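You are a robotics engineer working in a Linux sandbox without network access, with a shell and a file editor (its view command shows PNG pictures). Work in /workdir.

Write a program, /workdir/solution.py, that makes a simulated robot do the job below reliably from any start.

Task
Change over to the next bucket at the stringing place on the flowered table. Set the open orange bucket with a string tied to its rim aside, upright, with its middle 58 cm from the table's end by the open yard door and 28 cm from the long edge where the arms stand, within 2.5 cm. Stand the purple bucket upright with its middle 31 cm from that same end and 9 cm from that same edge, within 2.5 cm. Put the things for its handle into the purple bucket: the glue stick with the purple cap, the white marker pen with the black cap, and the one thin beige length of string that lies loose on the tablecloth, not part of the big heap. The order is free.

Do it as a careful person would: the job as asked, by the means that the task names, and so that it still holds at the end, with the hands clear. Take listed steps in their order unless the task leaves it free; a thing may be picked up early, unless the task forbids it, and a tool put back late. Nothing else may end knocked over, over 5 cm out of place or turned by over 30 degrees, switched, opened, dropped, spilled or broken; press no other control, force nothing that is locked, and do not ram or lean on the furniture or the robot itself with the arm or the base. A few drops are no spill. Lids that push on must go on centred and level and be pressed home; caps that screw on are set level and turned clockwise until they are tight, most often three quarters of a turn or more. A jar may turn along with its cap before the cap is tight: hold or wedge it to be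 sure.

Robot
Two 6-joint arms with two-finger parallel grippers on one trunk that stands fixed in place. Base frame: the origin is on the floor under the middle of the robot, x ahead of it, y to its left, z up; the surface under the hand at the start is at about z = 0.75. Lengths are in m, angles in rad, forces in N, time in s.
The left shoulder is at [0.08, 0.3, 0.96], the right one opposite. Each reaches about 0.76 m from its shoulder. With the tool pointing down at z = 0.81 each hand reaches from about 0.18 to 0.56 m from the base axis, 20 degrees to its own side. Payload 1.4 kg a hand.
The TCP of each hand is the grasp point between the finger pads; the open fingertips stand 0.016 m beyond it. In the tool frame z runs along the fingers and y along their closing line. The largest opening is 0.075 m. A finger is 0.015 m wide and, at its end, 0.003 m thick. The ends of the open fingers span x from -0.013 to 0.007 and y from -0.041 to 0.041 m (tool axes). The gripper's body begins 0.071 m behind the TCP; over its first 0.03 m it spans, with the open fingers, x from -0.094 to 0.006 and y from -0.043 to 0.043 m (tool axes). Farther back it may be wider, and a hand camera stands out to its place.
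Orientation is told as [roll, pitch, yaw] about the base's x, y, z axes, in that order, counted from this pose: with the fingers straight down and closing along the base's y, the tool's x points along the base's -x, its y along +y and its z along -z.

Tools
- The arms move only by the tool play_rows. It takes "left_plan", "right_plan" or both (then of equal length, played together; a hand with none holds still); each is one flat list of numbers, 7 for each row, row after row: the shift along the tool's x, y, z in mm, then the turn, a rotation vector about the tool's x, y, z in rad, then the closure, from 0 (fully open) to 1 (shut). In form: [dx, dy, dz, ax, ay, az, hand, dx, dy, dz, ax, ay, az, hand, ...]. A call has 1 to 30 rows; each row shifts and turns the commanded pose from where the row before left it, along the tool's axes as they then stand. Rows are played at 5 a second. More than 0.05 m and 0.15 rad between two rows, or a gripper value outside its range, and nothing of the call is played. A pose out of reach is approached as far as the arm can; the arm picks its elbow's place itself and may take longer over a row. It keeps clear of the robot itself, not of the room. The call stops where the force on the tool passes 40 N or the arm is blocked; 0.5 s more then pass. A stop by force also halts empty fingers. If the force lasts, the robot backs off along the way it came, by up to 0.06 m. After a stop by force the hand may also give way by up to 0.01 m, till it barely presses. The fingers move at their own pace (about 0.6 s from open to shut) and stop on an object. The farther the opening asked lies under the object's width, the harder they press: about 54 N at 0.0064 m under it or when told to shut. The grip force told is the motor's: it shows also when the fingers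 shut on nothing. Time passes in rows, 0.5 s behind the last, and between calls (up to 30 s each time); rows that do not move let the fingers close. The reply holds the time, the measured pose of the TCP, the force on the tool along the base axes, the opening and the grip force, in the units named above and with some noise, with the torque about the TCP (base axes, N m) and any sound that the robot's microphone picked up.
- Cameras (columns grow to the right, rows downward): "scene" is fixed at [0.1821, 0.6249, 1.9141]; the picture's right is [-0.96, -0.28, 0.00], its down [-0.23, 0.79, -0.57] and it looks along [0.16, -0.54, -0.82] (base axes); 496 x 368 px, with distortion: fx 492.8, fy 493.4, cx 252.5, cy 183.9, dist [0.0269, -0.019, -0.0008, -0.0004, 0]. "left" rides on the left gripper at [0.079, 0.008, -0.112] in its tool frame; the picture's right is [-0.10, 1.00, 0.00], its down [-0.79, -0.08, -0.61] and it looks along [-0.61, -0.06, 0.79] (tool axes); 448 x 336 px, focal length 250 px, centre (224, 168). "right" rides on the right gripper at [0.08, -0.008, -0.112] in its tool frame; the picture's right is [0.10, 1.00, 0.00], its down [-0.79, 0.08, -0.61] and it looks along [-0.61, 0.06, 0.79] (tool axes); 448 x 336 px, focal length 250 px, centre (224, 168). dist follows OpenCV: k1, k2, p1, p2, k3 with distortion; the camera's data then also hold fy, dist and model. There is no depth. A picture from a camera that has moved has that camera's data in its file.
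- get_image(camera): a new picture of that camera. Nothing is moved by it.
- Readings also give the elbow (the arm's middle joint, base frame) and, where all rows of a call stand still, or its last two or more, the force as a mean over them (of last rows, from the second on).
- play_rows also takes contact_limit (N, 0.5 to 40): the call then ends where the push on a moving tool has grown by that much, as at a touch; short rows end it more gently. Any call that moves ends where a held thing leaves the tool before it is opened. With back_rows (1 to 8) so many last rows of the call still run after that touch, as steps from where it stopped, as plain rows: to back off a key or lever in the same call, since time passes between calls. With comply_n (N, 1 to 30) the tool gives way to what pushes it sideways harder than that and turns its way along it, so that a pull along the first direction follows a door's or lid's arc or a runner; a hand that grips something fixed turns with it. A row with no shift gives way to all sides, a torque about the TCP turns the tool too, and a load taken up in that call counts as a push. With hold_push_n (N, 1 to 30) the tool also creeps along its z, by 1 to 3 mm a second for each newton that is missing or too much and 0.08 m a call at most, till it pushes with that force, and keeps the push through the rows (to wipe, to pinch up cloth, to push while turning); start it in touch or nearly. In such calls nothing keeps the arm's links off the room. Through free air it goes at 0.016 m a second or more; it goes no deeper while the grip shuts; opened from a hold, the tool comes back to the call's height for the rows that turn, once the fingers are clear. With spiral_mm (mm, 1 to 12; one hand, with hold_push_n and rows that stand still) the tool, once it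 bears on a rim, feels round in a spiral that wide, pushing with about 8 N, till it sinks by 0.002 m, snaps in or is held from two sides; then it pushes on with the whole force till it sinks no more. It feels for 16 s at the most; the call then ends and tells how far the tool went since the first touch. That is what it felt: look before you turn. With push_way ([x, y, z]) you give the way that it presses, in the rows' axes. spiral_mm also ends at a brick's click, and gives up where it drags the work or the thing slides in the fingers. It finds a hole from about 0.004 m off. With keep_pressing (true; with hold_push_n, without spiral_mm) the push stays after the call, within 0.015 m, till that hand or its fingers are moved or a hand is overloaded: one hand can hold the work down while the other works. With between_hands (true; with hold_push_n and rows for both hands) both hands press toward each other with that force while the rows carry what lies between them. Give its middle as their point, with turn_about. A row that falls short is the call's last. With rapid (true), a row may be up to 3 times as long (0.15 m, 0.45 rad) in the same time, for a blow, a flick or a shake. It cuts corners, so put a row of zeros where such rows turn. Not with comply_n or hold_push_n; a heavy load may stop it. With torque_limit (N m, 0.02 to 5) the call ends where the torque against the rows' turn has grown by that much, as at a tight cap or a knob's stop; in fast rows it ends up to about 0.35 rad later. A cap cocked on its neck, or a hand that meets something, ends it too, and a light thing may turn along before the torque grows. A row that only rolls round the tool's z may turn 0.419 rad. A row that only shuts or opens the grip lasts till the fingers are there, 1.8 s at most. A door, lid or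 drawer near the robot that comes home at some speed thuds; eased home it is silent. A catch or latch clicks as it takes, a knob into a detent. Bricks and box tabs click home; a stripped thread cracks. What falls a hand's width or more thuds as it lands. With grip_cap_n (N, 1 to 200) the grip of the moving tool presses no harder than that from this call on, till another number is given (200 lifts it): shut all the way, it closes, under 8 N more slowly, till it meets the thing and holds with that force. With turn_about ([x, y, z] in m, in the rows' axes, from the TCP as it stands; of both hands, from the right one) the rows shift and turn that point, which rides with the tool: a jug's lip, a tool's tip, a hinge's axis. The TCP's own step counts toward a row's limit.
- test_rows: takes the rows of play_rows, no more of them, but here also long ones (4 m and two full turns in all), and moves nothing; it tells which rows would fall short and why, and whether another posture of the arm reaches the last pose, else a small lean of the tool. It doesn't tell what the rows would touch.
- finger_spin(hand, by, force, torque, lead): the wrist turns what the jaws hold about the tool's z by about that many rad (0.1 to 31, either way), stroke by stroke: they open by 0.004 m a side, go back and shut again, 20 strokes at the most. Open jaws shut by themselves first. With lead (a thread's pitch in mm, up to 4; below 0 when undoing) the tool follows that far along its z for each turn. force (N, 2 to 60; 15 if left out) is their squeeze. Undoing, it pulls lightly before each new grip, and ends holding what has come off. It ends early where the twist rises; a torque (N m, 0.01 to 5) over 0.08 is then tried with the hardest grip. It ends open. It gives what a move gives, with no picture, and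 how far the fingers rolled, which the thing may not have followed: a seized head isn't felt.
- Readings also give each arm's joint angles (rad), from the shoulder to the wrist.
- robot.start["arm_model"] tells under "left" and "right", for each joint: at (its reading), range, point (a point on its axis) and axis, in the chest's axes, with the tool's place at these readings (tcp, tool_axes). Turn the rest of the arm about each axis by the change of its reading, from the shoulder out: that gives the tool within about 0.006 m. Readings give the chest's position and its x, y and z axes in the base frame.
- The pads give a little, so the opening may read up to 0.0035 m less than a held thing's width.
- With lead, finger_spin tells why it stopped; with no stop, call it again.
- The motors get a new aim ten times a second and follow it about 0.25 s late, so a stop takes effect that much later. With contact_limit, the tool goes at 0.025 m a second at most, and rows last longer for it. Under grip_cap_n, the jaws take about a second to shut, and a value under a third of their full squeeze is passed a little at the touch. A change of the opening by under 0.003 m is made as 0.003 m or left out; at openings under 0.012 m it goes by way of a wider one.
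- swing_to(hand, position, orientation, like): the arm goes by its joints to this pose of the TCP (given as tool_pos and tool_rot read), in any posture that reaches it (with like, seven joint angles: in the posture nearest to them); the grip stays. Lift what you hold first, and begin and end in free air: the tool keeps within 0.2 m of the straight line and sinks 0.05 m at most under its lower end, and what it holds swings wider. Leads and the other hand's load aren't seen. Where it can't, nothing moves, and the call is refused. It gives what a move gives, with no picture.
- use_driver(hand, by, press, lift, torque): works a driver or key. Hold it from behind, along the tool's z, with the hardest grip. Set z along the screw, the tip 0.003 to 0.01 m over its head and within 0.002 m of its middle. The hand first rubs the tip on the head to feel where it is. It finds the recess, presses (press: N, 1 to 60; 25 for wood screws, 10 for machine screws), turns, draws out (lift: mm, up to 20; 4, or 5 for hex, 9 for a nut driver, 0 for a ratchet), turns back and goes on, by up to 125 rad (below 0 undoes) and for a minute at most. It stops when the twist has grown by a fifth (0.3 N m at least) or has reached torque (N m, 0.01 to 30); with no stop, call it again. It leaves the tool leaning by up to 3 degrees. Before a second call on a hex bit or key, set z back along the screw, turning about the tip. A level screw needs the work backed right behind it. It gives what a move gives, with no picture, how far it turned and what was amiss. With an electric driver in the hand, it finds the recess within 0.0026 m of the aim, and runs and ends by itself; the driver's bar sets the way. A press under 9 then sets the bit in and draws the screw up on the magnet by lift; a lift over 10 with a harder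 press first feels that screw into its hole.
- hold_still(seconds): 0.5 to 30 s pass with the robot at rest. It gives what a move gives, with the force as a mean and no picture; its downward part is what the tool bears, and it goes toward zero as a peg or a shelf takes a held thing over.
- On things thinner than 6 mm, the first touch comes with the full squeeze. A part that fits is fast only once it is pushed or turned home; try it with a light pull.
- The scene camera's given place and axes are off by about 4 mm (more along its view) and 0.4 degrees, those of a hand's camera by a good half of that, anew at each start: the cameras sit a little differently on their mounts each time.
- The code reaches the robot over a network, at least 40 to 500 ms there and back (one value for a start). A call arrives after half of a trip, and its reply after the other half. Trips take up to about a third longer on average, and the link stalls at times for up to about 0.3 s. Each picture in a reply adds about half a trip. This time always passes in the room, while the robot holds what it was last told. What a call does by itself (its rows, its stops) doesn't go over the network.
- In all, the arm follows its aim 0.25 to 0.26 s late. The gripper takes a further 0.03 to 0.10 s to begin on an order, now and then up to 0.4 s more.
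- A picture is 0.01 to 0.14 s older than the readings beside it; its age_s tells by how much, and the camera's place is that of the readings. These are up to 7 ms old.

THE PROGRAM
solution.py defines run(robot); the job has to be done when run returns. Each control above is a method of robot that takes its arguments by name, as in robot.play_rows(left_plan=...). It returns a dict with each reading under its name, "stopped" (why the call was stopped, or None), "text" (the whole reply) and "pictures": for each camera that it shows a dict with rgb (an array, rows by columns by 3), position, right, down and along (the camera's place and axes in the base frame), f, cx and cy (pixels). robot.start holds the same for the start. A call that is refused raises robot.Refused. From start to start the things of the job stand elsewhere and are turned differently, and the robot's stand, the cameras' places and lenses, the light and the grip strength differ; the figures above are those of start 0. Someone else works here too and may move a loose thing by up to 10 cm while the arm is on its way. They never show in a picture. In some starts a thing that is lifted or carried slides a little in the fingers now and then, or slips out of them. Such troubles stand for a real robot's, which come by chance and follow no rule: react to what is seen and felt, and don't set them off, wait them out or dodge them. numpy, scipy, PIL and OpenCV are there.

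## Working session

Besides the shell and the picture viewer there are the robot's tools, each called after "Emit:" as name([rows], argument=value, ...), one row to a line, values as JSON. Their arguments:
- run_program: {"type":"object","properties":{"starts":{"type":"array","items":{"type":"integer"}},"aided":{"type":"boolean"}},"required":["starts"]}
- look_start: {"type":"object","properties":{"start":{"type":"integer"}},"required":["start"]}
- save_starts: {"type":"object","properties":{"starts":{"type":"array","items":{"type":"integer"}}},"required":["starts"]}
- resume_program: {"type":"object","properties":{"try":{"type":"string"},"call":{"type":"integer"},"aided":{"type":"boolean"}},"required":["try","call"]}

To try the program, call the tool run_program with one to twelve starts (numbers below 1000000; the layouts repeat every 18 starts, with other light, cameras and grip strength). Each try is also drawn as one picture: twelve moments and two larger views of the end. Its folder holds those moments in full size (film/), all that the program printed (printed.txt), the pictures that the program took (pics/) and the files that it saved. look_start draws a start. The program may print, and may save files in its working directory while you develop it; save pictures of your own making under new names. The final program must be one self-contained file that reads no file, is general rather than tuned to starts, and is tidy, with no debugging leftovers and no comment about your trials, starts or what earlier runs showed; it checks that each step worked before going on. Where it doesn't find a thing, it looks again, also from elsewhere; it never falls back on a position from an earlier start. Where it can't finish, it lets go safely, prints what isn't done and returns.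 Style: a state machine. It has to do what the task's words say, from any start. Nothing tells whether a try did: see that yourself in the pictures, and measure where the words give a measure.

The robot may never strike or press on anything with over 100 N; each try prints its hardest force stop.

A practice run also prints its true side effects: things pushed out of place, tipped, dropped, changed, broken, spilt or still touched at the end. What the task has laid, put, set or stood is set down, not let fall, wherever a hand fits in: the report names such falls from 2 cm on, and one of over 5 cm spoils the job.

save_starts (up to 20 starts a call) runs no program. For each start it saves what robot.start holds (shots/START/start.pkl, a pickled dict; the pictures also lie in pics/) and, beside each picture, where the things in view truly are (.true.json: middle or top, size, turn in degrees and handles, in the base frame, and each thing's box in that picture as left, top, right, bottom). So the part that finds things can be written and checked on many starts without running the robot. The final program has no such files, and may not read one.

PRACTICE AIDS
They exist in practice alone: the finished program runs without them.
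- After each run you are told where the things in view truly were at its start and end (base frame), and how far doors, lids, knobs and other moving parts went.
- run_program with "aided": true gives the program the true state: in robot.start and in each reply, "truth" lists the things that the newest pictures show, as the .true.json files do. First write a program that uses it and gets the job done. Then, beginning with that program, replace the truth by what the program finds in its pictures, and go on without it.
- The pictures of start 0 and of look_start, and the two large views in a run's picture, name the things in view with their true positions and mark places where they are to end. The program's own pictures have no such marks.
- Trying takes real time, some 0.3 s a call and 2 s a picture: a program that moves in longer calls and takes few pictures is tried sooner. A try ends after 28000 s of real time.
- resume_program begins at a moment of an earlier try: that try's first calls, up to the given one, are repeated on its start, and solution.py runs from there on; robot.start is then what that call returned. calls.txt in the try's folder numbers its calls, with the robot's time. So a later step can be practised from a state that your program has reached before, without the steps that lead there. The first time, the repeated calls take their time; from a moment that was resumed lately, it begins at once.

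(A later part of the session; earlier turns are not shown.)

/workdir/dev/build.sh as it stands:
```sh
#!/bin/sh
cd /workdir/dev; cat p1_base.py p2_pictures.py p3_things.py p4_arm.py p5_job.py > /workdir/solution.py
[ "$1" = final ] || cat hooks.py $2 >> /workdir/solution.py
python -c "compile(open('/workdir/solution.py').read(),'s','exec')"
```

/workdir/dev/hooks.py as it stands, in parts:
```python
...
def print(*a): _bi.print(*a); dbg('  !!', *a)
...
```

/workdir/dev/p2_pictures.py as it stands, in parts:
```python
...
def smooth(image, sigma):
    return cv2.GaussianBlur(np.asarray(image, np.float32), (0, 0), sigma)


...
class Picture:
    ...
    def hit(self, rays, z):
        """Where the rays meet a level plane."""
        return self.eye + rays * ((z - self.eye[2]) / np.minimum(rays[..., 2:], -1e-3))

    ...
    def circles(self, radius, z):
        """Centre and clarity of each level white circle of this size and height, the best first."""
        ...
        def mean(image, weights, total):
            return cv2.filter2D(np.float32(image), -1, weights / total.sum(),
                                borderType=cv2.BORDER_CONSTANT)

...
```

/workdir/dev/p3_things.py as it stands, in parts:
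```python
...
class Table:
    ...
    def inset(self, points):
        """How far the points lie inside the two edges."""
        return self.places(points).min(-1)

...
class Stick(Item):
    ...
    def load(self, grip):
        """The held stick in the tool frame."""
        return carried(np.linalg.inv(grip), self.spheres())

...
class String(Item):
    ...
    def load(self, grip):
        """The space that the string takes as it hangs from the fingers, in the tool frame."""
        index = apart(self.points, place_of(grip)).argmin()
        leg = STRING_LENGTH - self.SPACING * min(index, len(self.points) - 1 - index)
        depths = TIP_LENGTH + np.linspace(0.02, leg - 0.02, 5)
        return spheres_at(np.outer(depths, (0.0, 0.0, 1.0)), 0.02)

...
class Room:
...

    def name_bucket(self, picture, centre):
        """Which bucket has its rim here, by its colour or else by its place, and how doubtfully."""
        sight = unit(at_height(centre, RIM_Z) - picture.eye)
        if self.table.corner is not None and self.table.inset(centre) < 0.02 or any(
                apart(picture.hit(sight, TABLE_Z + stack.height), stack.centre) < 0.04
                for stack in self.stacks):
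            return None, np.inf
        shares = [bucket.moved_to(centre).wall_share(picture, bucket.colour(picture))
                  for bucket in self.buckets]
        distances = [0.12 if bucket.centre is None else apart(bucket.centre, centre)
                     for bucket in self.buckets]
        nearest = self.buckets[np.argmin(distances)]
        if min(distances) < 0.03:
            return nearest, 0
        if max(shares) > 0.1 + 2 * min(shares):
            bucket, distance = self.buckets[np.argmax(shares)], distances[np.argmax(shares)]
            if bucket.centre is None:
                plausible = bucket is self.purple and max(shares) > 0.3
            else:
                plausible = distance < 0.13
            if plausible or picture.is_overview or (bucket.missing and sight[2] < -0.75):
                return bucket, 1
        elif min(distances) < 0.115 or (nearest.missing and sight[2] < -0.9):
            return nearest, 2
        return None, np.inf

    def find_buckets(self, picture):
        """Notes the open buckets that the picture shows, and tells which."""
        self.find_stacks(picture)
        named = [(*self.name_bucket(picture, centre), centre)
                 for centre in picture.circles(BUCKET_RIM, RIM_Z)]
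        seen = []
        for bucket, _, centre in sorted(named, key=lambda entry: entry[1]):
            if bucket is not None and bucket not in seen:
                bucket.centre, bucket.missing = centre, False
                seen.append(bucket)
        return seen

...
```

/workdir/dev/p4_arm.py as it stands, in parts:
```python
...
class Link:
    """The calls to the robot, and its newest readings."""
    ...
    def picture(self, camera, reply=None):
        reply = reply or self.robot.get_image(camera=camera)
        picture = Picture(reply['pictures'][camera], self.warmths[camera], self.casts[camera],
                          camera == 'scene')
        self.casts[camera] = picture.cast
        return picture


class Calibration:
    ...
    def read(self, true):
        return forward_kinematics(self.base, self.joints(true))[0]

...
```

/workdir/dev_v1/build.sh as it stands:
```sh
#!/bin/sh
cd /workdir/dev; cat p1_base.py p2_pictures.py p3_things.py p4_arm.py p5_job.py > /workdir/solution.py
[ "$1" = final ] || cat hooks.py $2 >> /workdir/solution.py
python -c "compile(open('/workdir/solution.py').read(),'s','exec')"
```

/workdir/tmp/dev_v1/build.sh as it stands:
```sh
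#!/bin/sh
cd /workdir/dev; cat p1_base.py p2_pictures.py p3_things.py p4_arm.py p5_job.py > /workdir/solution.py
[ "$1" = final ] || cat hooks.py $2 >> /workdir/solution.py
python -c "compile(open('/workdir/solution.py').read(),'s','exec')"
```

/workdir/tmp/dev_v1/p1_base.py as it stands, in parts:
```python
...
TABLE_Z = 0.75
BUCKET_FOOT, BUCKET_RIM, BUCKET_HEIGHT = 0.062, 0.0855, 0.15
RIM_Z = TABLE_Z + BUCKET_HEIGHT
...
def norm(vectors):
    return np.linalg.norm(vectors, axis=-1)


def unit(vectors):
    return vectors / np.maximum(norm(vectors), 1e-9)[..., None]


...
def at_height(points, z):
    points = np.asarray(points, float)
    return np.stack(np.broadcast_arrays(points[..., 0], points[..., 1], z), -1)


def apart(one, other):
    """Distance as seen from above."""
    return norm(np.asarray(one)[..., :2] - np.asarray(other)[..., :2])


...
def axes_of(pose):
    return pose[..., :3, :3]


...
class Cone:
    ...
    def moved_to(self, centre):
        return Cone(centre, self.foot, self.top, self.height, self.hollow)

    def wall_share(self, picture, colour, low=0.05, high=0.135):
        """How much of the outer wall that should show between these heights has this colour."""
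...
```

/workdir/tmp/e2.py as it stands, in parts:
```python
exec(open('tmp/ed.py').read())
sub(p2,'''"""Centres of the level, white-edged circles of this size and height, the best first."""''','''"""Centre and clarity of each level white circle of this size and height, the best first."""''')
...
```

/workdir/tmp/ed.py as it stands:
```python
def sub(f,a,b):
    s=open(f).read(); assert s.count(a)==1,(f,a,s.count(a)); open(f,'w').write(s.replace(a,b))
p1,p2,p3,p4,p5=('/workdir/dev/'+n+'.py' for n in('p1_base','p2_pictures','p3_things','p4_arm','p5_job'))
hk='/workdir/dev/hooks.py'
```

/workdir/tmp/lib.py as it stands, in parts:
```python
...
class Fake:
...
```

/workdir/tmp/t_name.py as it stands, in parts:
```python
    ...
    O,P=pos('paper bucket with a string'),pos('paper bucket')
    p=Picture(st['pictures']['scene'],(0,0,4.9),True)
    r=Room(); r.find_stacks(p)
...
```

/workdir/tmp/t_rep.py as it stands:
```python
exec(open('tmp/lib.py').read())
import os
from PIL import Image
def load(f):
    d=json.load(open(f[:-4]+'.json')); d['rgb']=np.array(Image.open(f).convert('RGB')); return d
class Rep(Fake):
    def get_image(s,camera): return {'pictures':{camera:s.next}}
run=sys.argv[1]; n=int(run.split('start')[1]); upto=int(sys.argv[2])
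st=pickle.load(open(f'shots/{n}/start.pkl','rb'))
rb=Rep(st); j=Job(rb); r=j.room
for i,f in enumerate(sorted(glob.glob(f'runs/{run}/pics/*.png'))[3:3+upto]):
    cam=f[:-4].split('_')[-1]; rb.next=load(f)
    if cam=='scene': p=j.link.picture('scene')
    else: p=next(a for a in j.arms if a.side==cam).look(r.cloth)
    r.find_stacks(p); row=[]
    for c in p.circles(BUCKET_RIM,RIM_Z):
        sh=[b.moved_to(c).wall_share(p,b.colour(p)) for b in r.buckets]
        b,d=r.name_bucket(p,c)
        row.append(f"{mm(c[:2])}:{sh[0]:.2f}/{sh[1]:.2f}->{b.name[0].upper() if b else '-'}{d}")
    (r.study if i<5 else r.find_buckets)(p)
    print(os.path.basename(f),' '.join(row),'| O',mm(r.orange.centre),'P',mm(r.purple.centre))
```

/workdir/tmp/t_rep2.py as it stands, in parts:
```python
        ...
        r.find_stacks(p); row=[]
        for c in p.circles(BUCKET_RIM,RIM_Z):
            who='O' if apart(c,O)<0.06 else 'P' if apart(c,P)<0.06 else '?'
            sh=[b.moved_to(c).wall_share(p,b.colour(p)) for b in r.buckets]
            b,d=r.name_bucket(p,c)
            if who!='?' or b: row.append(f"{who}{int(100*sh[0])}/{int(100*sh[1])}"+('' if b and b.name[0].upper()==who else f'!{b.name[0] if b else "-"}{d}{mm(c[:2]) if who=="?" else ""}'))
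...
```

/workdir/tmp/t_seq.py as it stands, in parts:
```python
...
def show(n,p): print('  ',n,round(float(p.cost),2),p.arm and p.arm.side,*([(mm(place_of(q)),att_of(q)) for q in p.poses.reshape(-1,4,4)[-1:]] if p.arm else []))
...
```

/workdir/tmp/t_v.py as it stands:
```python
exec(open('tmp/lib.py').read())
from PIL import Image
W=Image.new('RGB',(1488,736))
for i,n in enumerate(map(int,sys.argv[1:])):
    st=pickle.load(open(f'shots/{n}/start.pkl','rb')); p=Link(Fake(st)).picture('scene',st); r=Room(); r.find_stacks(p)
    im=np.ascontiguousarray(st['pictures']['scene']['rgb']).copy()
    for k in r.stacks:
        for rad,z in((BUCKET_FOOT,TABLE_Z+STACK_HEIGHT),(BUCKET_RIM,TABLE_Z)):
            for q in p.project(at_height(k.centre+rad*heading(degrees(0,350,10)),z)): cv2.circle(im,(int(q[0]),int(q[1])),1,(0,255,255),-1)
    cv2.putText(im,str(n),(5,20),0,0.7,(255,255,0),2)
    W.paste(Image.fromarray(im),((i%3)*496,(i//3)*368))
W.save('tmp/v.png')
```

```bash
cd /workdir; cat > tmp/e3.py <<'E'
exec(open('tmp/ed.py').read())
s=open(p3).read()
a=s.index('    def name_bucket('); b=s.index('    def find_buckets(')
s=s[:a]+'''    def name_bucket(self, picture, centre, clarity):
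        """Which bucket has its rim here, and how doubtfully.

        A bucket is first told by its colour alone. Its place can tell it later on, when the wall
        doesn't show. Far from that place only a clear circle counts.
        """
        sight = unit(at_height(centre, RIM_Z) - picture.eye)
        if self.table.corner is not None and self.table.inset(centre) < 0.02 or any(
                apart(picture.hit(sight, TABLE_Z + stack.height), stack.centre) < 0.04
                for stack in self.stacks):
            return None, np.inf
        shares = [bucket.moved_to(centre).wall_share(picture, bucket.colour(picture))
                  for bucket in self.buckets]
        distances = [np.inf if bucket.centre is None else apart(bucket.centre, centre)
                     for bucket in self.buckets]
        nearest, clear = self.buckets[np.argmin(distances)], clarity > 0.68
        if min(distances) < 0.03:
            return nearest, 0
        if max(shares) > 0.06 + 2 * min(shares):
            bucket, distance = self.buckets[np.argmax(shares)], distances[np.argmax(shares)]
            plain = (clear and sight[2] < -0.6) or (bucket is self.purple and max(shares) > 0.3)
            if distance < 0.13 or (clear and picture.is_overview) or (plain and bucket.missing):
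                return bucket, 1
        elif min(distances) < (np.inf if nearest.missing and clear and sight[2] < -0.9 else 0.115):
            return nearest, 2
        return None, np.inf

'''+s[b:]
open(p3,'w').write(s)
sub(p3,'''        named = [(*self.name_bucket(picture, centre), centre)
                 for centre in picture.circles(BUCKET_RIM, RIM_Z)]''','''        named = [(*self.name_bucket(picture, centre, clarity), centre)
                 for centre, clarity in picture.circles(BUCKET_RIM, RIM_Z)]''')
E
python tmp/e3.py
sed -i 's/for c in p.circles(BUCKET_RIM,RIM_Z)/for c,cl in p.circles(BUCKET_RIM,RIM_Z)/; s/r.name_bucket(p,c)/r.name_bucket(p,c,cl)/' tmp/t_rep.py tmp/t_rep2.py tmp/t_name.py
sed -i "s/p=Picture(st\['pictures'\]\['scene'\],(0,0,4.9),True)/p=Link(Fake(st)).picture('scene',st)/" tmp/t_name.py
python tmp/t_name.py > tmp/a.txt & python tmp/t_rep2.py 024 021; wait; echo; grep -c "O1" tmp/a.txt; grep -E '!!|[OP]:[0-9./]*->-' tmp/a.txt; grep -n "def travel" -A32 dev/p4_arm.py
```

```text
021_46 O34/0 P0/86 |  |  |  | P0/28
021_47 O20/0 P0/87 |  | O0/0 P0/9 |  | P0/45
021_48 O17/0 P0/80 |  | O0/0 P0/3 |  | 
021_49 O20/0 P0/72 |  |  |  | P0/37
021_50 O24/0 P0/83 |  |  |  | P0/56
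021_51 O19/0 P0/85 |  | O0/0 P0/9 |  | P0/47
021_52 O39/0 P0/74 |  | O0/0 P0/31 |  | 
021_54 O39/0 P0/76 |  | O0/0 P0/48 |  | 
024_400 O16/0 P0/86 |  | O0/0 |  | P0/45
024_401 O27/0 P0/94 |  | O0/0 P0/1 |  | P0/53
024_402 O34/0 P0/80 |  | O0/0 P0/37 |  | P0/50
024_403 O29/0 P0/75 |  | O0/0 P0/28 |  | 
024_404 O36/0 P1/68 |  | O0/0 P0/64 |  | 
024_405 O7/0 P0/0!-inf |  | O0/0 P0/6!-inf |  | P0/37
024_406 O29/0 P1/71 |  |  |  | P1/29
024_407 O28/0 P0/80 |  |  |  | P0/49
024_408 O27/0 P0/23 |  | O0/0 P0/26 |  | 
024_409 O29/0 P0/90 |  |  |  | P0/50
024_410 O24/0 P0/84 |  |  |  | P0/53
024_411 O27/0 P0/92 |  | O0/0 P0/13 |  | P0/50

183
103 13 [-0.01 -0.    4.96] P:0.00/0.00->-inf O:0.14/0.00->O1 ?:0.00/0.00->-inf ?:0.00/0.00->-inf ?:0.00/0.00->-inf ?:1.00/0.00->-inf
213 15 [-0.02 -0.    4.82] P:0.00/0.00->-inf O:0.22/0.00->O1 ?:0.00/0.00->-inf ?:0.00/0.00->-inf ?:0.00/0.00->-inf
405 9 [-0.11 -0.    4.88] O:0.12/0.00->O1 P:0.00/0.00->-inf ?:0.00/0.00->-inf ?:0.00/0.00->-inf ?:0.00/0.00->-inf
519 15 [-0.06 -0.    4.87] P:0.00/0.00->-inf O:0.16/0.00->O1
527 5 [-0.03 -0.01  4.58] P:0.00/0.00->-inf O:0.29/0.00->O1 ?:0.00/0.00->-inf
528 6 [-0.06 -0.    4.79] P:0.00/0.00->-inf O:0.59/0.00->O1 ?:0.00/0.00->-inf ?:0.00/0.00->-inf
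547 7 [-0.03 -0.    4.85] O:0.55/0.00->O1 P:0.00/0.02->-inf ?:0.00/0.00->-inf ?:0.25/0.00->-inf
552 12 [-0.05 -0.    4.99] O:0.50/0.00->-inf
564 6 [-0.07 -0.    5.19] P:0.00/0.78->P1 ?:0.00/0.00->-inf O:0.63/0.00->-inf ?:0.00/0.00->-inf ?:0.48/0.00->-inf
569 11 [-0.06 -0.    4.83] P:0.00/0.05->-inf O:0.30/0.00->O1 ?:0.00/0.00->-inf ?:0.00/0.00->-inf
570 12 [-0.04 -0.    4.93] P:0.00/0.84->P1 O:0.35/0.00->-inf ?:0.00/0.00->-inf ?:0.00/0.00->-inf ?:0.00/0.00->-inf ?:0.89/0.00->-inf
579 3 [-0.08 -0.    4.88] P:0.00/0.00->-inf O:0.14/0.00->O1 ?:0.41/0.00->-inf ?:0.00/0.00->-inf
601 7 [-0.1  -0.    5.12] P:0.00/0.83->P1 ?:0.00/0.00->-inf O:0.37/0.00->-inf ?:0.00/0.00->-inf ?:0.00/0.00->-inf ?:0.00/0.00->-inf
607 13 [-0.04 -0.01  4.58] P:0.00/0.85->P1 O:0.47/0.00->-inf ?:0.00/0.00->-inf ?:0.00/0.00->-inf
611 17 [ 0.02 -0.    4.91] P:0.00/0.81->P1 O:0.14/0.00->-inf ?:0.00/0.00->-inf ?:0.00/0.00->-inf ?:0.00/0.00->-inf
235:    def travel(self, pose, obstacles, pace=0.035):
236-        """Goes to the pose by the lowest way that keeps clear of the obstacles."""
237-        def shortfall(corners):
238-            spheres = self.spheres(self.joint_line(corners, 0.012), self.gap, self.load)
239-            room = np.minimum(clearances(spheres, obstacles),
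240-                              spheres[..., 2] - spheres[..., 3] - TABLE_Z)
241-            gain = 0.002 * np.arange(len(room))[:, None]
242-            needed = np.minimum(0.025, np.minimum(room[0] + gain, room[-1] + gain[::-1]))
243-            return (np.maximum(needed - room - 0.003, 0.0).max(-1)**2).sum() + 1e-7 * len(room)
244-
245-        self.catch_up()
246-        start = self.pose
247-        ways = [[start, pose]] + [[start, self.raised(start, z), self.raised(pose, z), pose]
248-                                  for z in TABLE_Z + np.arange(0.12, 0.38, 0.035)]
249-        way = min(ways, key=shortfall)
250-        self.follow(self.joint_line(way, pace)[1:], 0.045)
251-        if self.catch_up():
252-            self.follow([pose])
253-
254-
255-# ---------------------------------------------------------------------------------- planning
256-
257-Plan = namedtuple('Plan', 'cost arm poses')
258-NO_PLAN = Plan(np.inf, None, None)
259-
260-
261-def cheapest(arms, poses, cost_for):
262-    """The arm and the entry of poses with the least cost."""
263-    best = NO_PLAN
264-    for arm in arms:
265-        costs = cost_for(arm)
266-        if costs.size and costs.min() < best.cost:
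267-            best = Plan(costs.min(), arm, poses[costs.argmin()])
```

```bash
cd /workdir; cat > tmp/t_ext.py <<'E'
exec(open('tmp/lib.py').read())
import os
ns=sorted(int(n) for n in os.listdir('shots') if n.isdigit() and int(n)>=500)
R={c:[] for c in('scene','left','right')}
for n in ns:
    st=pickle.load(open(f'shots/{n}/start.pkl','rb')); L=Link(Fake(st))
    for cam in R:
        p=L.picture(cam,st); g=np.log(np.float32(st['pictures'][cam]['rgb']).mean(-1)+4)
        hp=cv2.Laplacian(g,cv2.CV_32F); noise=np.median(np.abs(hp[p.ground]))
        a=np.hypot(*np.gradient(smooth(g,0.5))); b=np.hypot(*np.gradient(smooth(g,2.0)))
        m=b>np.percentile(b,97); sharp=np.percentile(a[m],90)/np.percentile(b[m],90)
        sat=(st['pictures'][cam]['rgb'].max(-1)>=253).mean()
        R[cam].append((L.warmths[cam],p.cast[0],p.cast[2],noise,sharp,sat,p.ground.mean(),norm(p.eye-(0.45,0,0.75)),axes_of(p.camera)[2,2]))
for cam,A in R.items():
    A=np.array(A); print(cam)
    for k,name in enumerate(('warmth','red','light','noise','sharp','sat','ground','dist','down')[:9 if cam=='scene' else 6]):
        o=np.argsort(A[:,k]); print('  ',name,'med %.3f'%np.median(A[:,k]),'low',[(ns[i],round(float(A[i,k]),3)) for i in o[:3]],'high',[(ns[i],round(float(A[i,k]),3)) for i in o[::-1][:3]])
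E
python tmp/t_ext.py; cat dev/exp6.py | head -20; sh dev/build.sh dev; awk 'length>100' dev/p[1-5]*.py
```

```text
scene
   warmth med 0.021 low [(572, -0.116), (558, -0.11), (540, -0.082)] high [(543, 0.11), (532, 0.098), (568, 0.094)]
   red med -0.050 low [(610, -0.148), (533, -0.119), (583, -0.103)] high [(572, 0.043), (587, 0.043), (577, 0.025)]
   light med 4.954 low [(535, 4.503), (562, 4.542), (572, 4.565)] high [(531, 5.347), (588, 5.281), (610, 5.281)]
   noise med 0.043 low [(540, 0.025), (566, 0.027), (556, 0.027)] high [(572, 0.091), (552, 0.089), (559, 0.083)]
   sharp med 2.434 low [(552, 2.096), (528, 2.096), (526, 2.12)] high [(521, 2.923), (538, 2.921), (581, 2.908)]
   sat med 0.004 low [(507, 0.0), (512, 0.0), (527, 0.0)] high [(571, 0.088), (544, 0.061), (535, 0.058)]
   ground med 0.135 low [(594, 0.081), (560, 0.093), (578, 0.094)] high [(616, 0.211), (515, 0.209), (506, 0.203)]
   dist med 1.003 low [(597, 0.889), (541, 0.894), (523, 0.896)] high [(552, 2.262), (611, 1.757), (551, 1.372)]
   down med -0.725 low [(515, -0.846), (506, -0.842), (579, -0.84)] high [(503, -0.488), (568, -0.489), (582, -0.491)]
left
   warmth med 0.005 low [(582, -0.132), (546, -0.115), (567, -0.087)] high [(576, 0.161), (568, 0.12), (537, 0.107)]
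   red med 0.035 low [(571, -0.027), (610, -0.022), (533, -0.02)] high [(592, 0.11), (510, 0.107), (502, 0.101)]
   light med 5.067 low [(567, 4.778), (580, 4.807), (536, 4.82)] high [(568, 5.378), (571, 5.353), (604, 5.345)]
   noise med 0.030 low [(538, 0.015), (573, 0.017), (565, 0.018)] high [(536, 0.07), (608, 0.069), (544, 0.065)]
   sharp med 2.228 low [(518, 1.873), (523, 1.881), (524, 1.884)] high [(569, 3.169), (575, 3.1), (563, 2.986)]
   sat med 0.003 low [(503, 0.0), (504, 0.0), (511, 0.0)] high [(545, 0.085), (568, 0.073), (538, 0.073)]
right
   warmth med 0.022 low [(590, -0.069), (540, -0.06), (559, -0.056)] high [(532, 0.101), (610, 0.1), (592, 0.095)]
   red med -0.010 low [(610, -0.069), (532, -0.061), (524, -0.059)] high [(587, 0.029), (589, 0.028), (536, 0.028)]
   light med 4.925 low [(512, 4.497), (559, 4.665), (522, 4.681)] high [(591, 5.295), (517, 5.261), (578, 5.258)]
   noise med 0.041 low [(514, 0.022), (575, 0.023), (524, 0.024)] high [(512, 0.089), (559, 0.078), (613, 0.07)]
   sharp med 2.687 low [(600, 2.053), (583, 2.095), (606, 2.132)] high [(533, 3.723), (546, 3.642), (551, 3.53)]
   sat med 0.000 low [(506, 0.0), (513, 0.0), (511, 0.0)] high [(591, 0.114), (517, 0.112), (607, 0.024)]
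def _init(self, _f=Room.__init__):
    _f(self); self.items = (self.glue, self.marker, self.string) if _J.get('order') else (self.string, self.glue, self.marker)
Room.__init__ = _init
def _summary(j):
    r = j.room
    return ' '.join(f'{n}{mm(t.centre)}' for n, t in zip('OPSMG', r.buckets + (r.string, r.marker, r.glue))).replace(', ', ',')
_run0 = run
def run(robot):
    _J['order'] = int(robot.start['pictures']['scene']['rgb'].sum()) % 2
    _run0(robot)
```

```bash
cd /workdir; python tmp/t_v.py 552 611 551 594 572 535
```

```text
(no output)
```

View /workdir/tmp/v.png

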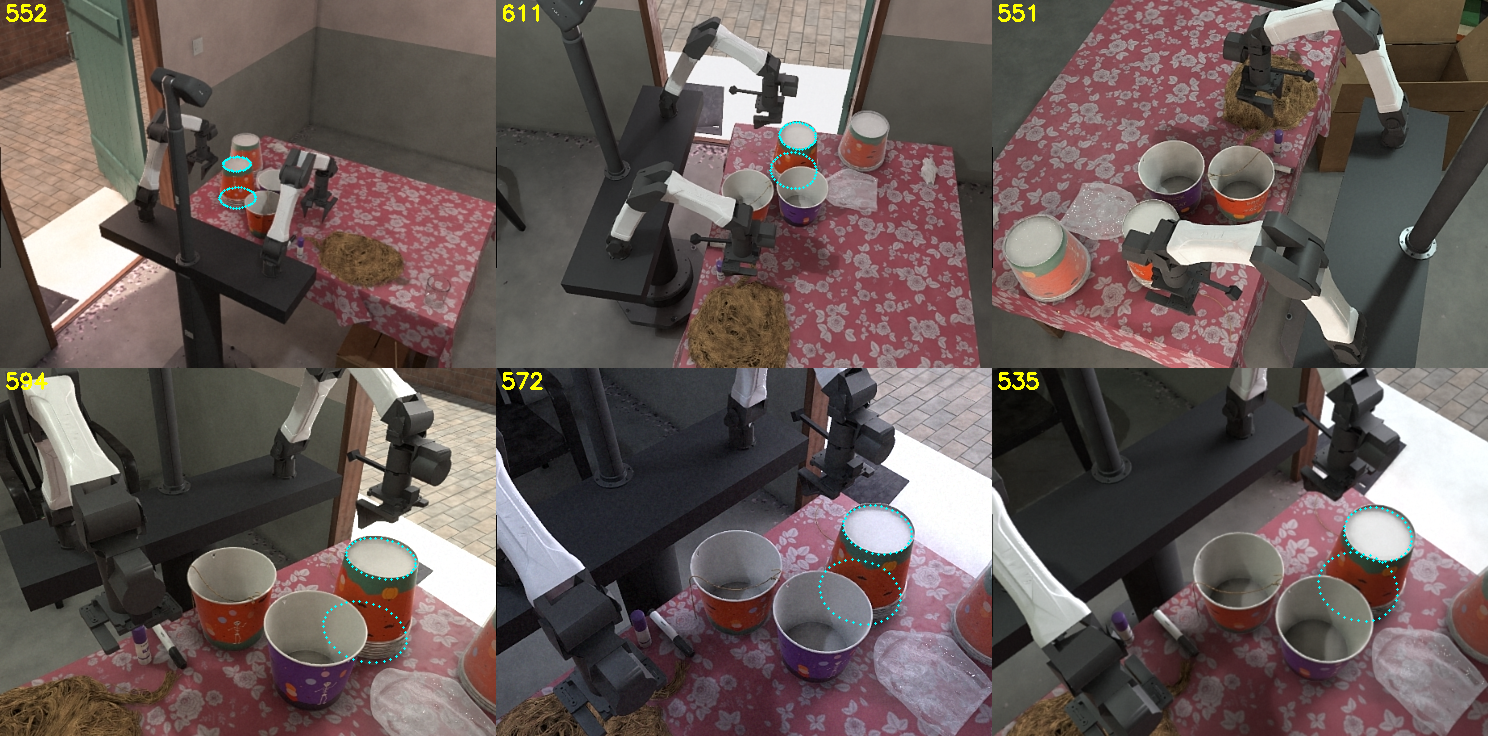

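Emit:
run_program(starts=[405,552,611,551,572,535,576,582,536,512,559,527], aided=true)

```text
start 405: the program ran to its end; ended at 364 s after 213 calls; force stops 0; side effects: none; picture: runs/032_start405/film.png
truly, at the start (base frame, m): paper bucket with a string middle [0.365, -0.04, 0.826], turned -66.0 degrees; work table top [0.55, -0.24, 0.75], turned -90.0 degrees; paper bucket middle [0.54, 0.0, 0.825], turned -90.0 degrees; glue stick middle [0.271, -0.281, 0.798], turned 48.0 degrees; marker pen middle [0.32, -0.18, 0.759], turned 0.0 degrees; stray string middle [0.337, 0.271, 0.751]; bundle string middle [0.405, -0.324, 0.781]; bundle string middle [0.401, -0.323, 0.78]; bundle string middle [0.398, -0.326, 0.78]; bundle string middle [0.409, -0.316, 0.779]; bundle string middle [0.411, -0.318, 0.779]; bundle string middle [0.409, -0.321, 0.779]; bundle string middle [0.404, -0.322, 0.779]; bundle string middle [0.401, -0.327, 0.779]; bundle string middle [0.393, -0.327, 0.779]; bundle string middle [0.397, -0.333, 0.78]
truly, at the end (base frame, m): paper bucket with a string middle [0.527, -0.193, 0.826], turned -94.0 degrees; work table top [0.55, -0.24, 0.75], turned -90.0 degrees; paper bucket middle [0.34, 0.077, 0.825], turned -70.0 degrees; glue stick middle [0.309, 0.05, 0.807], turned 161.0 degrees; marker pen middle [0.341, 0.075, 0.78], turned -19.0 degrees; stray string middle [0.335, 0.059, 0.759]; string offcut middle [0.312, -0.453, 0.782]; long loose string middle [0.402, -0.464, 0.803]; string heap middle [0.404, -0.462, 0.773]; string offcut middle [0.326, -0.363, 0.766]; bundle string middle [0.395, -0.335, 0.78]; bundle string middle [0.391, -0.332, 0.778]; bundle string middle [0.397, -0.335, 0.779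]; bundle string middle [0.397, -0.333, 0.78]; bundle string middle [0.393, -0.327, 0.779]; bundle string middle [0.398, -0.326, 0.78]
The job is done.

start 552: the program ran to its end; ended at 464 s after 239 calls; force stops 0; side effects: none; picture: runs/032_start552/film.png
truly, at the start (base frame, m): paper bucket with a string middle [0.365, -0.09, 0.826], turned -66.0 degrees; work table top [0.55, -0.29, 0.75], turned -90.0 degrees; paper bucket middle [0.54, -0.05, 0.825], turned -90.0 degrees; glue stick middle [0.292, -0.302, 0.798], turned 155.0 degrees; marker pen middle [0.32, -0.23, 0.759], turned 0.0 degrees; stray string middle [0.337, 0.221, 0.751]; bundle string middle [0.409, -0.366, 0.779]; bundle string middle [0.411, -0.368, 0.779]; bundle string middle [0.414, -0.366, 0.777]; bundle string middle [0.401, -0.373, 0.78]; bundle string middle [0.41, -0.367, 0.777]; bundle string middle [0.409, -0.371, 0.779]; bundle string middle [0.405, -0.374, 0.781]; bundle string middle [0.404, -0.372, 0.779]; bundle string middle [0.398, -0.376, 0.78]; bundle string middle [0.405, -0.371, 0.777]
truly, at the end (base frame, m): paper bucket with a string middle [0.529, -0.228, 0.826], turned -90.0 degrees; paper bucket middle [0.344, 0.038, 0.825], turned -67.0 degrees; glue stick middle [0.377, 0.018, 0.807], turned -155.0 degrees; marker pen middle [0.345, 0.038, 0.78], turned 79.0 degrees; stray string middle [0.3, 0.041, 0.767]; string offcut middle [0.312, -0.503, 0.782]; long loose string middle [0.402, -0.514, 0.803]; string offcut middle [0.326, -0.413, 0.766]; string heap middle [0.404, -0.512, 0.773]; bundle string middle [0.395, -0.385, 0.78]; bundle string middle [0.391, -0.382, 0.778]; bundle string middle [0.397, -0.385, 0.779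]; bundle string middle [0.397, -0.383, 0.78]; bundle string middle [0.393, -0.377, 0.779]; bundle string middle [0.398, -0.376, 0.78]; bundle string middle [0.401, -0.377, 0.779]
The job is done.

start 611: the program ran to its end; ended at 419 s after 216 calls; force stops 0; side effects: none; picture: runs/032_start611/film.png
truly, at the start (base frame, m): paper bucket with a string middle [0.415, -0.04, 0.826], turned -66.0 degrees; work table top [0.6, -0.24, 0.75], turned -90.0 degrees; paper bucket middle [0.59, 0.0, 0.825], turned -90.0 degrees; glue stick middle [0.368, -0.291, 0.798], turned 14.0 degrees; marker pen middle [0.37, -0.18, 0.759], turned 0.0 degrees; stray string middle [0.387, 0.271, 0.751]; bundle string middle [0.443, -0.327, 0.779]; bundle string middle [0.448, -0.326, 0.78]; bundle string middle [0.441, -0.332, 0.778]; bundle string middle [0.451, -0.323, 0.78]; bundle string middle [0.445, -0.335, 0.78]; bundle string middle [0.447, -0.333, 0.78]; bundle string middle [0.451, -0.327, 0.779]; bundle string middle [0.455, -0.324, 0.781]; bundle string middle [0.447, -0.335, 0.779]; bundle string middle [0.449, -0.326, 0.777]
truly, at the end (base frame, m): paper bucket with a string middle [0.576, -0.189, 0.826], turned -90.0 degrees; work table top [0.6, -0.24, 0.75], turned -90.0 degrees; paper bucket middle [0.388, 0.074, 0.825], turned -68.0 degrees; glue stick middle [0.349, 0.08, 0.807], turned 91.0 degrees; marker pen middle [0.392, 0.07, 0.781], turned 53.0 degrees; stray string middle [0.405, 0.104, 0.759]; string offcut middle [0.362, -0.453, 0.782]; long loose string middle [0.452, -0.464, 0.803]; string offcut middle [0.376, -0.363, 0.766]; string heap middle [0.454, -0.462, 0.773]; bundle string middle [0.445, -0.335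, 0.78]; bundle string middle [0.441, -0.332, 0.778]; bundle string middle [0.447, -0.335, 0.779]; bundle string middle [0.447, -0.333, 0.78]; bundle string middle [0.443, -0.327, 0.779]; bundle string middle [0.448, -0.326, 0.78]
The job is done.

start 551: the program ran to its end; ended at 381 s after 191 calls; force stops 0; side effects: none; picture: runs/032_start551/film.png
truly, at the start (base frame, m): paper bucket with a string middle [0.415, -0.04, 0.826], turned -66.0 degrees; work table top [0.6, -0.24, 0.75], turned -90.0 degrees; paper bucket middle [0.59, 0.0, 0.825], turned -90.0 degrees; glue stick middle [0.367, -0.235, 0.798], turned -98.0 degrees; marker pen middle [0.37, -0.18, 0.759], turned 0.0 degrees; stray string middle [0.387, 0.271, 0.751]; bundle string middle [0.443, -0.327, 0.779]; bundle string middle [0.448, -0.326, 0.78]; bundle string middle [0.451, -0.323, 0.78]; bundle string middle [0.441, -0.332, 0.778]; bundle string middle [0.445, -0.335, 0.78]; bundle string middle [0.447, -0.333, 0.78]; bundle string middle [0.451, -0.327, 0.779]; bundle string middle [0.455, -0.324, 0.781]; bundle string middle [0.447, -0.335, 0.779]; bundle string middle [0.449, -0.326, 0.777]
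truly, at the end (base frame, m): paper bucket with a string middle [0.578, -0.187, 0.826], turned -91.0 degrees; work table top [0.6, -0.24, 0.75], turned -90.0 degrees; paper bucket middle [0.388, 0.088, 0.825], turned -69.0 degrees; glue stick middle [0.349, 0.097, 0.807], turned -33.0 degrees; marker pen middle [0.39, 0.086, 0.78], turned 53.0 degrees; stray string middle [0.381, 0.065, 0.759]; string offcut middle [0.362, -0.453, 0.782]; long loose string middle [0.452, -0.464, 0.803]; string offcut middle [0.376, -0.363, 0.766]; string heap middle [0.454, -0.462, 0.773]; bundle string middle [0.445, -0.335, 0.78]; bundle string middle [0.441, -0.332, 0.778]; bundle string middle [0.447, -0.335, 0.779]; bundle string middle [0.447, -0.333, 0.78]; bundle string middle [0.443, -0.327, 0.779]; bundle string middle [0.448, -0.326, 0.78]
The job is done.

start 572: the program ran to its end; ended at 490 s after 255 calls; force stops 0; side effects: none; picture: runs/032_start572/film.png
truly, at the start (base frame, m): paper bucket with a string middle [0.365, 0.01, 0.826], turned -66.0 degrees; paper bucket middle [0.54, 0.05, 0.825], turned -90.0 degrees; glue stick middle [0.299, -0.176, 0.798], turned -173.0 degrees; marker pen middle [0.32, -0.13, 0.759], turned 0.0 degrees; stray string middle [0.337, 0.321, 0.751]; bundle string middle [0.395, -0.285, 0.78]; bundle string middle [0.397, -0.283, 0.78]; bundle string middle [0.397, -0.285, 0.779]; bundle string middle [0.398, -0.276, 0.78]; bundle string middle [0.405, -0.274, 0.781]; bundle string middle [0.401, -0.277, 0.779]; bundle string middle [0.393, -0.277, 0.779]; bundle string middle [0.401, -0.273, 0.78]; string offcut middle [0.451, -0.31, 0.791]; bundle string middle [0.391, -0.282, 0.778];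 bundle string middle [0.403, -0.277, 0.778]
truly, at the end (base frame, m): paper bucket with a string middle [0.533, -0.136, 0.826], turned -121.0 degrees; paper bucket middle [0.339, 0.134, 0.825], turned -70.0 degrees; glue stick middle [0.328, 0.099, 0.807], turned -55.0 degrees; marker pen middle [0.34, 0.135, 0.782], turned -4.0 degrees; stray string middle [0.304, 0.137, 0.76]; string offcut middle [0.312, -0.403, 0.782]; long loose string middle [0.402, -0.414, 0.803]; string heap middle [0.404, -0.412, 0.773]; string offcut middle [0.326, -0.313, 0.766]; tumbler middle [0.34, -0.73, 0.796], turned -90.0 degrees; bundle string middle [0.395, -0.285, 0.78]; bundle string middle [0.397, -0.285, 0.779]; bundle string middle [0.391, -0.282, 0.778]; bundle string middle [0.397, -0.283, 0.78]; bundle string middle [0.393, -0.277, 0.779]; string offcut middle [0.451, -0.31, 0.791]
CARRY_ITEM: the right arm was stopped: stopped in row 5 (right hand): the held thing left the tool; the commanded pose is now the measured one
STOW_ITEM: the glue stick met something above the floor of the bucket
The job is done.

start 535: the program ran to its end; ended at 470 s after 226 calls; force stops 0; side effects: none; picture: runs/032_start535/film.png
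truly, at the start (base frame, m): paper bucket with a string middle [0.365, 0.01, 0.826], turned -66.0 degrees; paper bucket middle [0.54, 0.05, 0.825], turned -90.0 degrees; glue stick middle [0.262, -0.205, 0.798], turned 159.0 degrees; marker pen middle [0.32, -0.13, 0.759], turned 0.0 degrees; stray string middle [0.337, 0.321, 0.751]; bundle string middle [0.395, -0.285, 0.78]; bundle string middle [0.397, -0.283, 0.78]; bundle string middle [0.397, -0.285, 0.779]; bundle string middle [0.398, -0.276, 0.78]; bundle string middle [0.405, -0.274, 0.781]; bundle string middle [0.401, -0.277, 0.779]; bundle string middle [0.393, -0.277, 0.779]; bundle string middle [0.401, -0.273, 0.78]; bundle string middle [0.391, -0.282, 0.778]; string offcut middle [0.451, -0.31, 0.791]; bundle string middle [0.403, -0.277, 0.778]
truly, at the end (base frame, m): paper bucket with a string middle [0.531, -0.144, 0.826], turned -94.0 degrees; paper bucket middle [0.349, 0.134, 0.825], turned -95.0 degrees; glue stick middle [0.348, 0.101, 0.807], turned -55.0 degrees; marker pen middle [0.353, 0.13, 0.78], turned 38.0 degrees; stray string middle [0.364, 0.154, 0.759]; string offcut middle [0.312, -0.403, 0.782]; long loose string middle [0.402, -0.414, 0.803]; string heap middle [0.404, -0.412, 0.773]; string offcut middle [0.326, -0.313, 0.766]; tumbler middle [0.34, -0.73, 0.796], turned -90.0 degrees; bundle string middle [0.395, -0.285, 0.78]; bundle string middle [0.391, -0.282, 0.778]; bundle string middle [0.397, -0.285, 0.779]; bundle string middle [0.397, -0.283, 0.78]; bundle string middle [0.393, -0.277, 0.779]; bundle string middle [0.398, -0.276, 0.78]
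The job is done.

start 576: the program ran to its end; ended at 464 s after 254 calls; force stops 0; side effects: none; picture: runs/032_start576/film.png
truly, at the start (base frame, m): paper bucket with a string middle [0.4, -0.092, 0.826], turned -94.0 degrees; work table top [0.6, -0.29, 0.75], turned -90.0 degrees; paper bucket middle [0.59, -0.05, 0.825], turned -90.0 degrees; glue stick middle [0.374, -0.281, 0.798], turned 112.0 degrees; marker pen middle [0.37, -0.23, 0.759], turned 0.0 degrees; stray string middle [0.387, 0.221, 0.751]; bundle string middle [0.451, -0.373, 0.78]; bundle string middle [0.443, -0.377, 0.779]; bundle string middle [0.448, -0.376, 0.78]; bundle string middle [0.459, -0.366, 0.779]; string offcut middle [0.443, -0.326, 0.755]; bundle string middle [0.455, -0.374, 0.781]; bundle string middle [0.454, -0.372, 0.779]; bundle string middle [0.461, -0.368, 0.779]; bundle string middle [0.451, -0.377, 0.779]; bundle string middle [0.455, -0.371, 0.777]
truly, at the end (base frame, m): paper bucket with a string middle [0.577, -0.244, 0.826], turned -127.0 degrees; paper bucket middle [0.385, 0.026, 0.825], turned -69.0 degrees; glue stick middle [0.363, 0.029, 0.807], turned -173.0 degrees; marker pen middle [0.388, 0.027, 0.78], turned 91.0 degrees; stray string middle [0.354, 0.034, 0.759]; string offcut middle [0.362, -0.503, 0.782]; string offcut middle [0.376, -0.413, 0.766]; long loose string middle [0.452, -0.514, 0.803]; string heap middle [0.454, -0.512, 0.773]; bundle string middle [0.444, -0.385, 0.78]; bundle string middle [0.441, -0.382, 0.778]; bundle string middle [0.446, -0.384, 0.779]; bundle string middle [0.446, -0.382, 0.78]; bundle string middle [0.442, -0.376, 0.779]; bundle string middle [0.447, -0.375,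 0.78]; bundle string middle [0.45, -0.376, 0.779]
The job is done.

start 582: the program ran to its end; ended at 601 s after 320 calls; force stops 0; side effects: none; picture: runs/032_start582/film.png
truly, at the start (base frame, m): paper bucket with a string middle [0.387, -0.05, 0.826], turned 102.0 degrees; work table top [0.6, -0.24, 0.75], turned -90.0 degrees; paper bucket middle [0.59, 0.0, 0.825], turned -90.0 degrees; glue stick middle [0.362, -0.227, 0.798], turned 110.0 degrees; marker pen middle [0.37, -0.18, 0.759], turned 0.0 degrees; stray string middle [0.387, 0.271, 0.751]; bundle string middle [0.443, -0.327, 0.779]; bundle string middle [0.448, -0.326, 0.78]; bundle string middle [0.441, -0.332, 0.778]; bundle string middle [0.451, -0.323, 0.78]; bundle string middle [0.445, -0.335, 0.78]; bundle string middle [0.447, -0.333, 0.78]; bundle string middle [0.451, -0.327, 0.779]; bundle string middle [0.455, -0.324, 0.781]; bundle string middle [0.447, -0.335, 0.779]; bundle string middle [0.449, -0.326, 0.777]
truly, at the end (base frame, m): paper bucket with a string middle [0.57, -0.183, 0.826], turned 74.0 degrees; work table top [0.6, -0.24, 0.75], turned -90.0 degrees; paper bucket middle [0.387, 0.09, 0.825], turned -83.0 degrees; glue stick middle [0.353, 0.075, 0.807], turned -153.0 degrees; marker pen middle [0.388, 0.089, 0.781], turned 103.0 degrees; stray string middle [0.386, 0.115, 0.759]; string offcut middle [0.362, -0.453, 0.782]; long loose string middle [0.452, -0.464, 0.803]; string offcut middle [0.376, -0.363, 0.766]; string heap middle [0.454, -0.462, 0.773]; bundle string middle [0.445, -0.335, 0.78]; bundle string middle [0.441, -0.332, 0.778]; bundle string middle [0.447, -0.335, 0.779]; bundle string middle [0.447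, -0.333, 0.78]; bundle string middle [0.443, -0.327, 0.779]; bundle string middle [0.448, -0.326, 0.78]
The job is done.

start 536: the program ran to its end; ended at 393 s after 221 calls; force stops 0; side effects: none; picture: runs/032_start536/film.png
truly, at the start (base frame, m): paper bucket with a string middle [0.365, 0.01, 0.826], turned -66.0 degrees; work table top [0.55, -0.19, 0.75], turned -90.0 degrees; paper bucket middle [0.54, 0.05, 0.825], turned -90.0 degrees; glue stick middle [0.299, -0.176, 0.798], turned -173.0 degrees; marker pen middle [0.32, -0.13, 0.759], turned 0.0 degrees; stray string middle [0.337, 0.321, 0.751]; bundle string middle [0.395, -0.285, 0.78]; bundle string middle [0.397, -0.283, 0.78]; bundle string middle [0.397, -0.285, 0.779]; bundle string middle [0.398, -0.276, 0.78]; bundle string middle [0.405, -0.274, 0.781]; bundle string middle [0.401, -0.277, 0.779]; bundle string middle [0.393, -0.277, 0.779]; bundle string middle [0.401, -0.273, 0.78]; string offcut middle [0.451, -0.31, 0.791]; bundle string middle [0.391, -0.282, 0.778]
truly, at the end (base frame, m): paper bucket with a string middle [0.529, -0.142, 0.826], turned -119.0 degrees; paper bucket middle [0.341, 0.128, 0.825], turned -69.0 degrees; glue stick middle [0.317, 0.109, 0.807], turned -70.0 degrees; marker pen middle [0.342, 0.128, 0.779], turned -2.0 degrees; stray string middle [0.308, 0.129, 0.759]; string offcut middle [0.312, -0.403, 0.782]; long loose string middle [0.402, -0.414, 0.803]; string heap middle [0.404, -0.412, 0.773]; string offcut middle [0.326, -0.313, 0.766]; tumbler middle [0.34, -0.73, 0.796], turned -90.0 degrees; bundle string middle [0.395, -0.285, 0.78]; bundle string middle [0.397, -0.285, 0.779]; bundle string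 middle [0.391, -0.282, 0.778]; bundle string middle [0.397, -0.283, 0.78]; bundle string middle [0.393, -0.277, 0.779]; bundle string middle [0.398, -0.276, 0.78]
The job is done.

start 512: the program ran to its end; ended at 379 s after 216 calls; force stops 0; side effects: none; picture: runs/032_start512/film.png
truly, at the start (base frame, m): paper bucket with a string middle [0.346, -0.103, 0.826], turned 177.0 degrees; work table top [0.55, -0.29, 0.75], turned -90.0 degrees; paper bucket middle [0.54, -0.05, 0.825], turned -90.0 degrees; glue stick middle [0.273, -0.318, 0.798], turned 103.0 degrees; marker pen middle [0.32, -0.23, 0.759], turned 0.0 degrees; stray string middle [0.337, 0.221, 0.751]; bundle string middle [0.409, -0.366, 0.779]; bundle string middle [0.411, -0.368, 0.779]; bundle string middle [0.414, -0.366, 0.777]; bundle string middle [0.401, -0.373, 0.78]; bundle string middle [0.41, -0.367, 0.777]; bundle string middle [0.409, -0.371, 0.779]; bundle string middle [0.405, -0.374, 0.781]; string offcut middle [0.411, -0.307, 0.757]; bundle string middle [0.404, -0.372, 0.779]; bundle string middle [0.398, -0.376, 0.78]
truly, at the end (base frame, m): paper bucket with a string middle [0.527, -0.242, 0.826], turned 150.0 degrees; work table top [0.55, -0.29, 0.75], turned -90.0 degrees; paper bucket middle [0.338, 0.026, 0.825], turned -67.0 degrees; glue stick middle [0.329, -0.009, 0.807], turned 94.0 degrees; marker pen middle [0.338, 0.023, 0.781], turned -9.0 degrees; stray string middle [0.302, 0.04, 0.76]; string offcut middle [0.312, -0.503, 0.782]; long loose string middle [0.402, -0.514, 0.803]; string offcut middle [0.326, -0.413, 0.766]; string heap middle [0.404, -0.512, 0.773]; bundle string middle [0.395, -0.385, 0.78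]; bundle string middle [0.391, -0.382, 0.778]; bundle string middle [0.397, -0.385, 0.779]; bundle string middle [0.397, -0.383, 0.78]; bundle string middle [0.393, -0.377, 0.779]; bundle string middle [0.398, -0.376, 0.78]
The job is done.

start 559: the program ran to its end; ended at 517 s after 245 calls; force stops 0; side effects: none; picture: runs/032_start559/film.png
truly, at the start (base frame, m): paper bucket with a string middle [0.295, 0.01, 0.826], turned 177.0 degrees; work table top [0.5, -0.19, 0.75], turned -90.0 degrees; paper bucket middle [0.49, 0.05, 0.825], turned -90.0 degrees; glue stick middle [0.263, -0.231, 0.798], turned 174.0 degrees; marker pen middle [0.27, -0.13, 0.759], turned 0.0 degrees; stray string middle [0.287, 0.321, 0.751]; string offcut middle [0.401, -0.31, 0.791]; bundle string middle [0.355, -0.274, 0.781]; bundle string middle [0.359, -0.271, 0.779]; bundle string middle [0.361, -0.268, 0.779]; bundle string middle [0.351, -0.277, 0.779]; bundle string middle [0.347, -0.283, 0.78]; bundle string middle [0.351, -0.273, 0.78]; bundle string middle [0.359, -0.266, 0.779]; bundle string middle [0.353, -0.277, 0.778]; bundle string middle [0.345, -0.285, 0.78]
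truly, at the end (base frame, m): paper bucket with a string middle [0.478, -0.141, 0.826], turned -179.0 degrees; paper bucket middle [0.287, 0.134, 0.825], turned -98.0 degrees; glue stick middle [0.284, 0.095, 0.807], turned -32.0 degrees; marker pen middle [0.288, 0.135, 0.78], turned 22.0 degrees; stray string middle [0.297, 0.163, 0.762]; string offcut middle [0.262, -0.403, 0.782]; long loose string middle [0.352, -0.414, 0.803]; string heap middle [0.354, -0.412, 0.773]; string offcut middle [0.276, -0.313, 0.766]; string offcut middle [0.401, -0.31, 0.791]; bundle string middle [0.345, -0.285, 0.78]; tumbler middle [0.29, -0.73, 0.796], turned -90.0 degrees; bundle string middle [0.347, -0.285, 0.779]; bundle string middle [0.347, -0.283, 0.78]; bundle string middle [0.341, -0.282, 0.778]; bundle string middle [0.343, -0.277, 0.779]
The job is done.

start 527: the program ran to its end; ended at 388 s after 216 calls; force stops 0; side effects: none; picture: runs/032_start527/film.png
truly, at the start (base frame, m): paper bucket with a string middle [0.365, -0.04, 0.826], turned -66.0 degrees; work table top [0.55, -0.24, 0.75], turned -90.0 degrees; paper bucket middle [0.54, 0.0, 0.825], turned -90.0 degrees; glue stick middle [0.33, -0.251, 0.798], turned -29.0 degrees; marker pen middle [0.32, -0.18, 0.759], turned 0.0 degrees; stray string middle [0.337, 0.271, 0.751]; bundle string middle [0.405, -0.324, 0.781]; bundle string middle [0.401, -0.323, 0.78]; bundle string middle [0.409, -0.316, 0.779]; bundle string middle [0.398, -0.326, 0.78]; bundle string middle [0.411, -0.318, 0.779]; bundle string middle [0.409, -0.321, 0.779]; bundle string middle [0.404, -0.322, 0.779]; bundle string middle [0.401, -0.327, 0.779]; bundle string middle [0.393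, -0.327, 0.779]; bundle string middle [0.41, -0.317, 0.777]
truly, at the end (base frame, m): paper bucket with a string middle [0.532, -0.189, 0.826], turned -93.0 degrees; work table top [0.55, -0.24, 0.75], turned -90.0 degrees; paper bucket middle [0.34, 0.08, 0.825], turned -67.0 degrees; glue stick middle [0.336, 0.048, 0.807], turned 114.0 degrees; marker pen middle [0.341, 0.077, 0.781], turned -10.0 degrees; stray string middle [0.304, 0.086, 0.76]; string offcut middle [0.312, -0.453, 0.782]; long loose string middle [0.402, -0.464, 0.803]; string offcut middle [0.326, -0.363, 0.766]; string heap middle [0.404, -0.462, 0.773]; bundle string middle [0.395, -0.335, 0.78]; bundle string middle [0.391, -0.332, 0.778]; bundle string middle [0.397, -0.335, 0.779]; bundle string middle [0.397, -0.333, 0.78]; bundle string middle [0.393, -0.327, 0.779]; bundle string middle [0.398, -0.326, 0.78]
The job is done.
```

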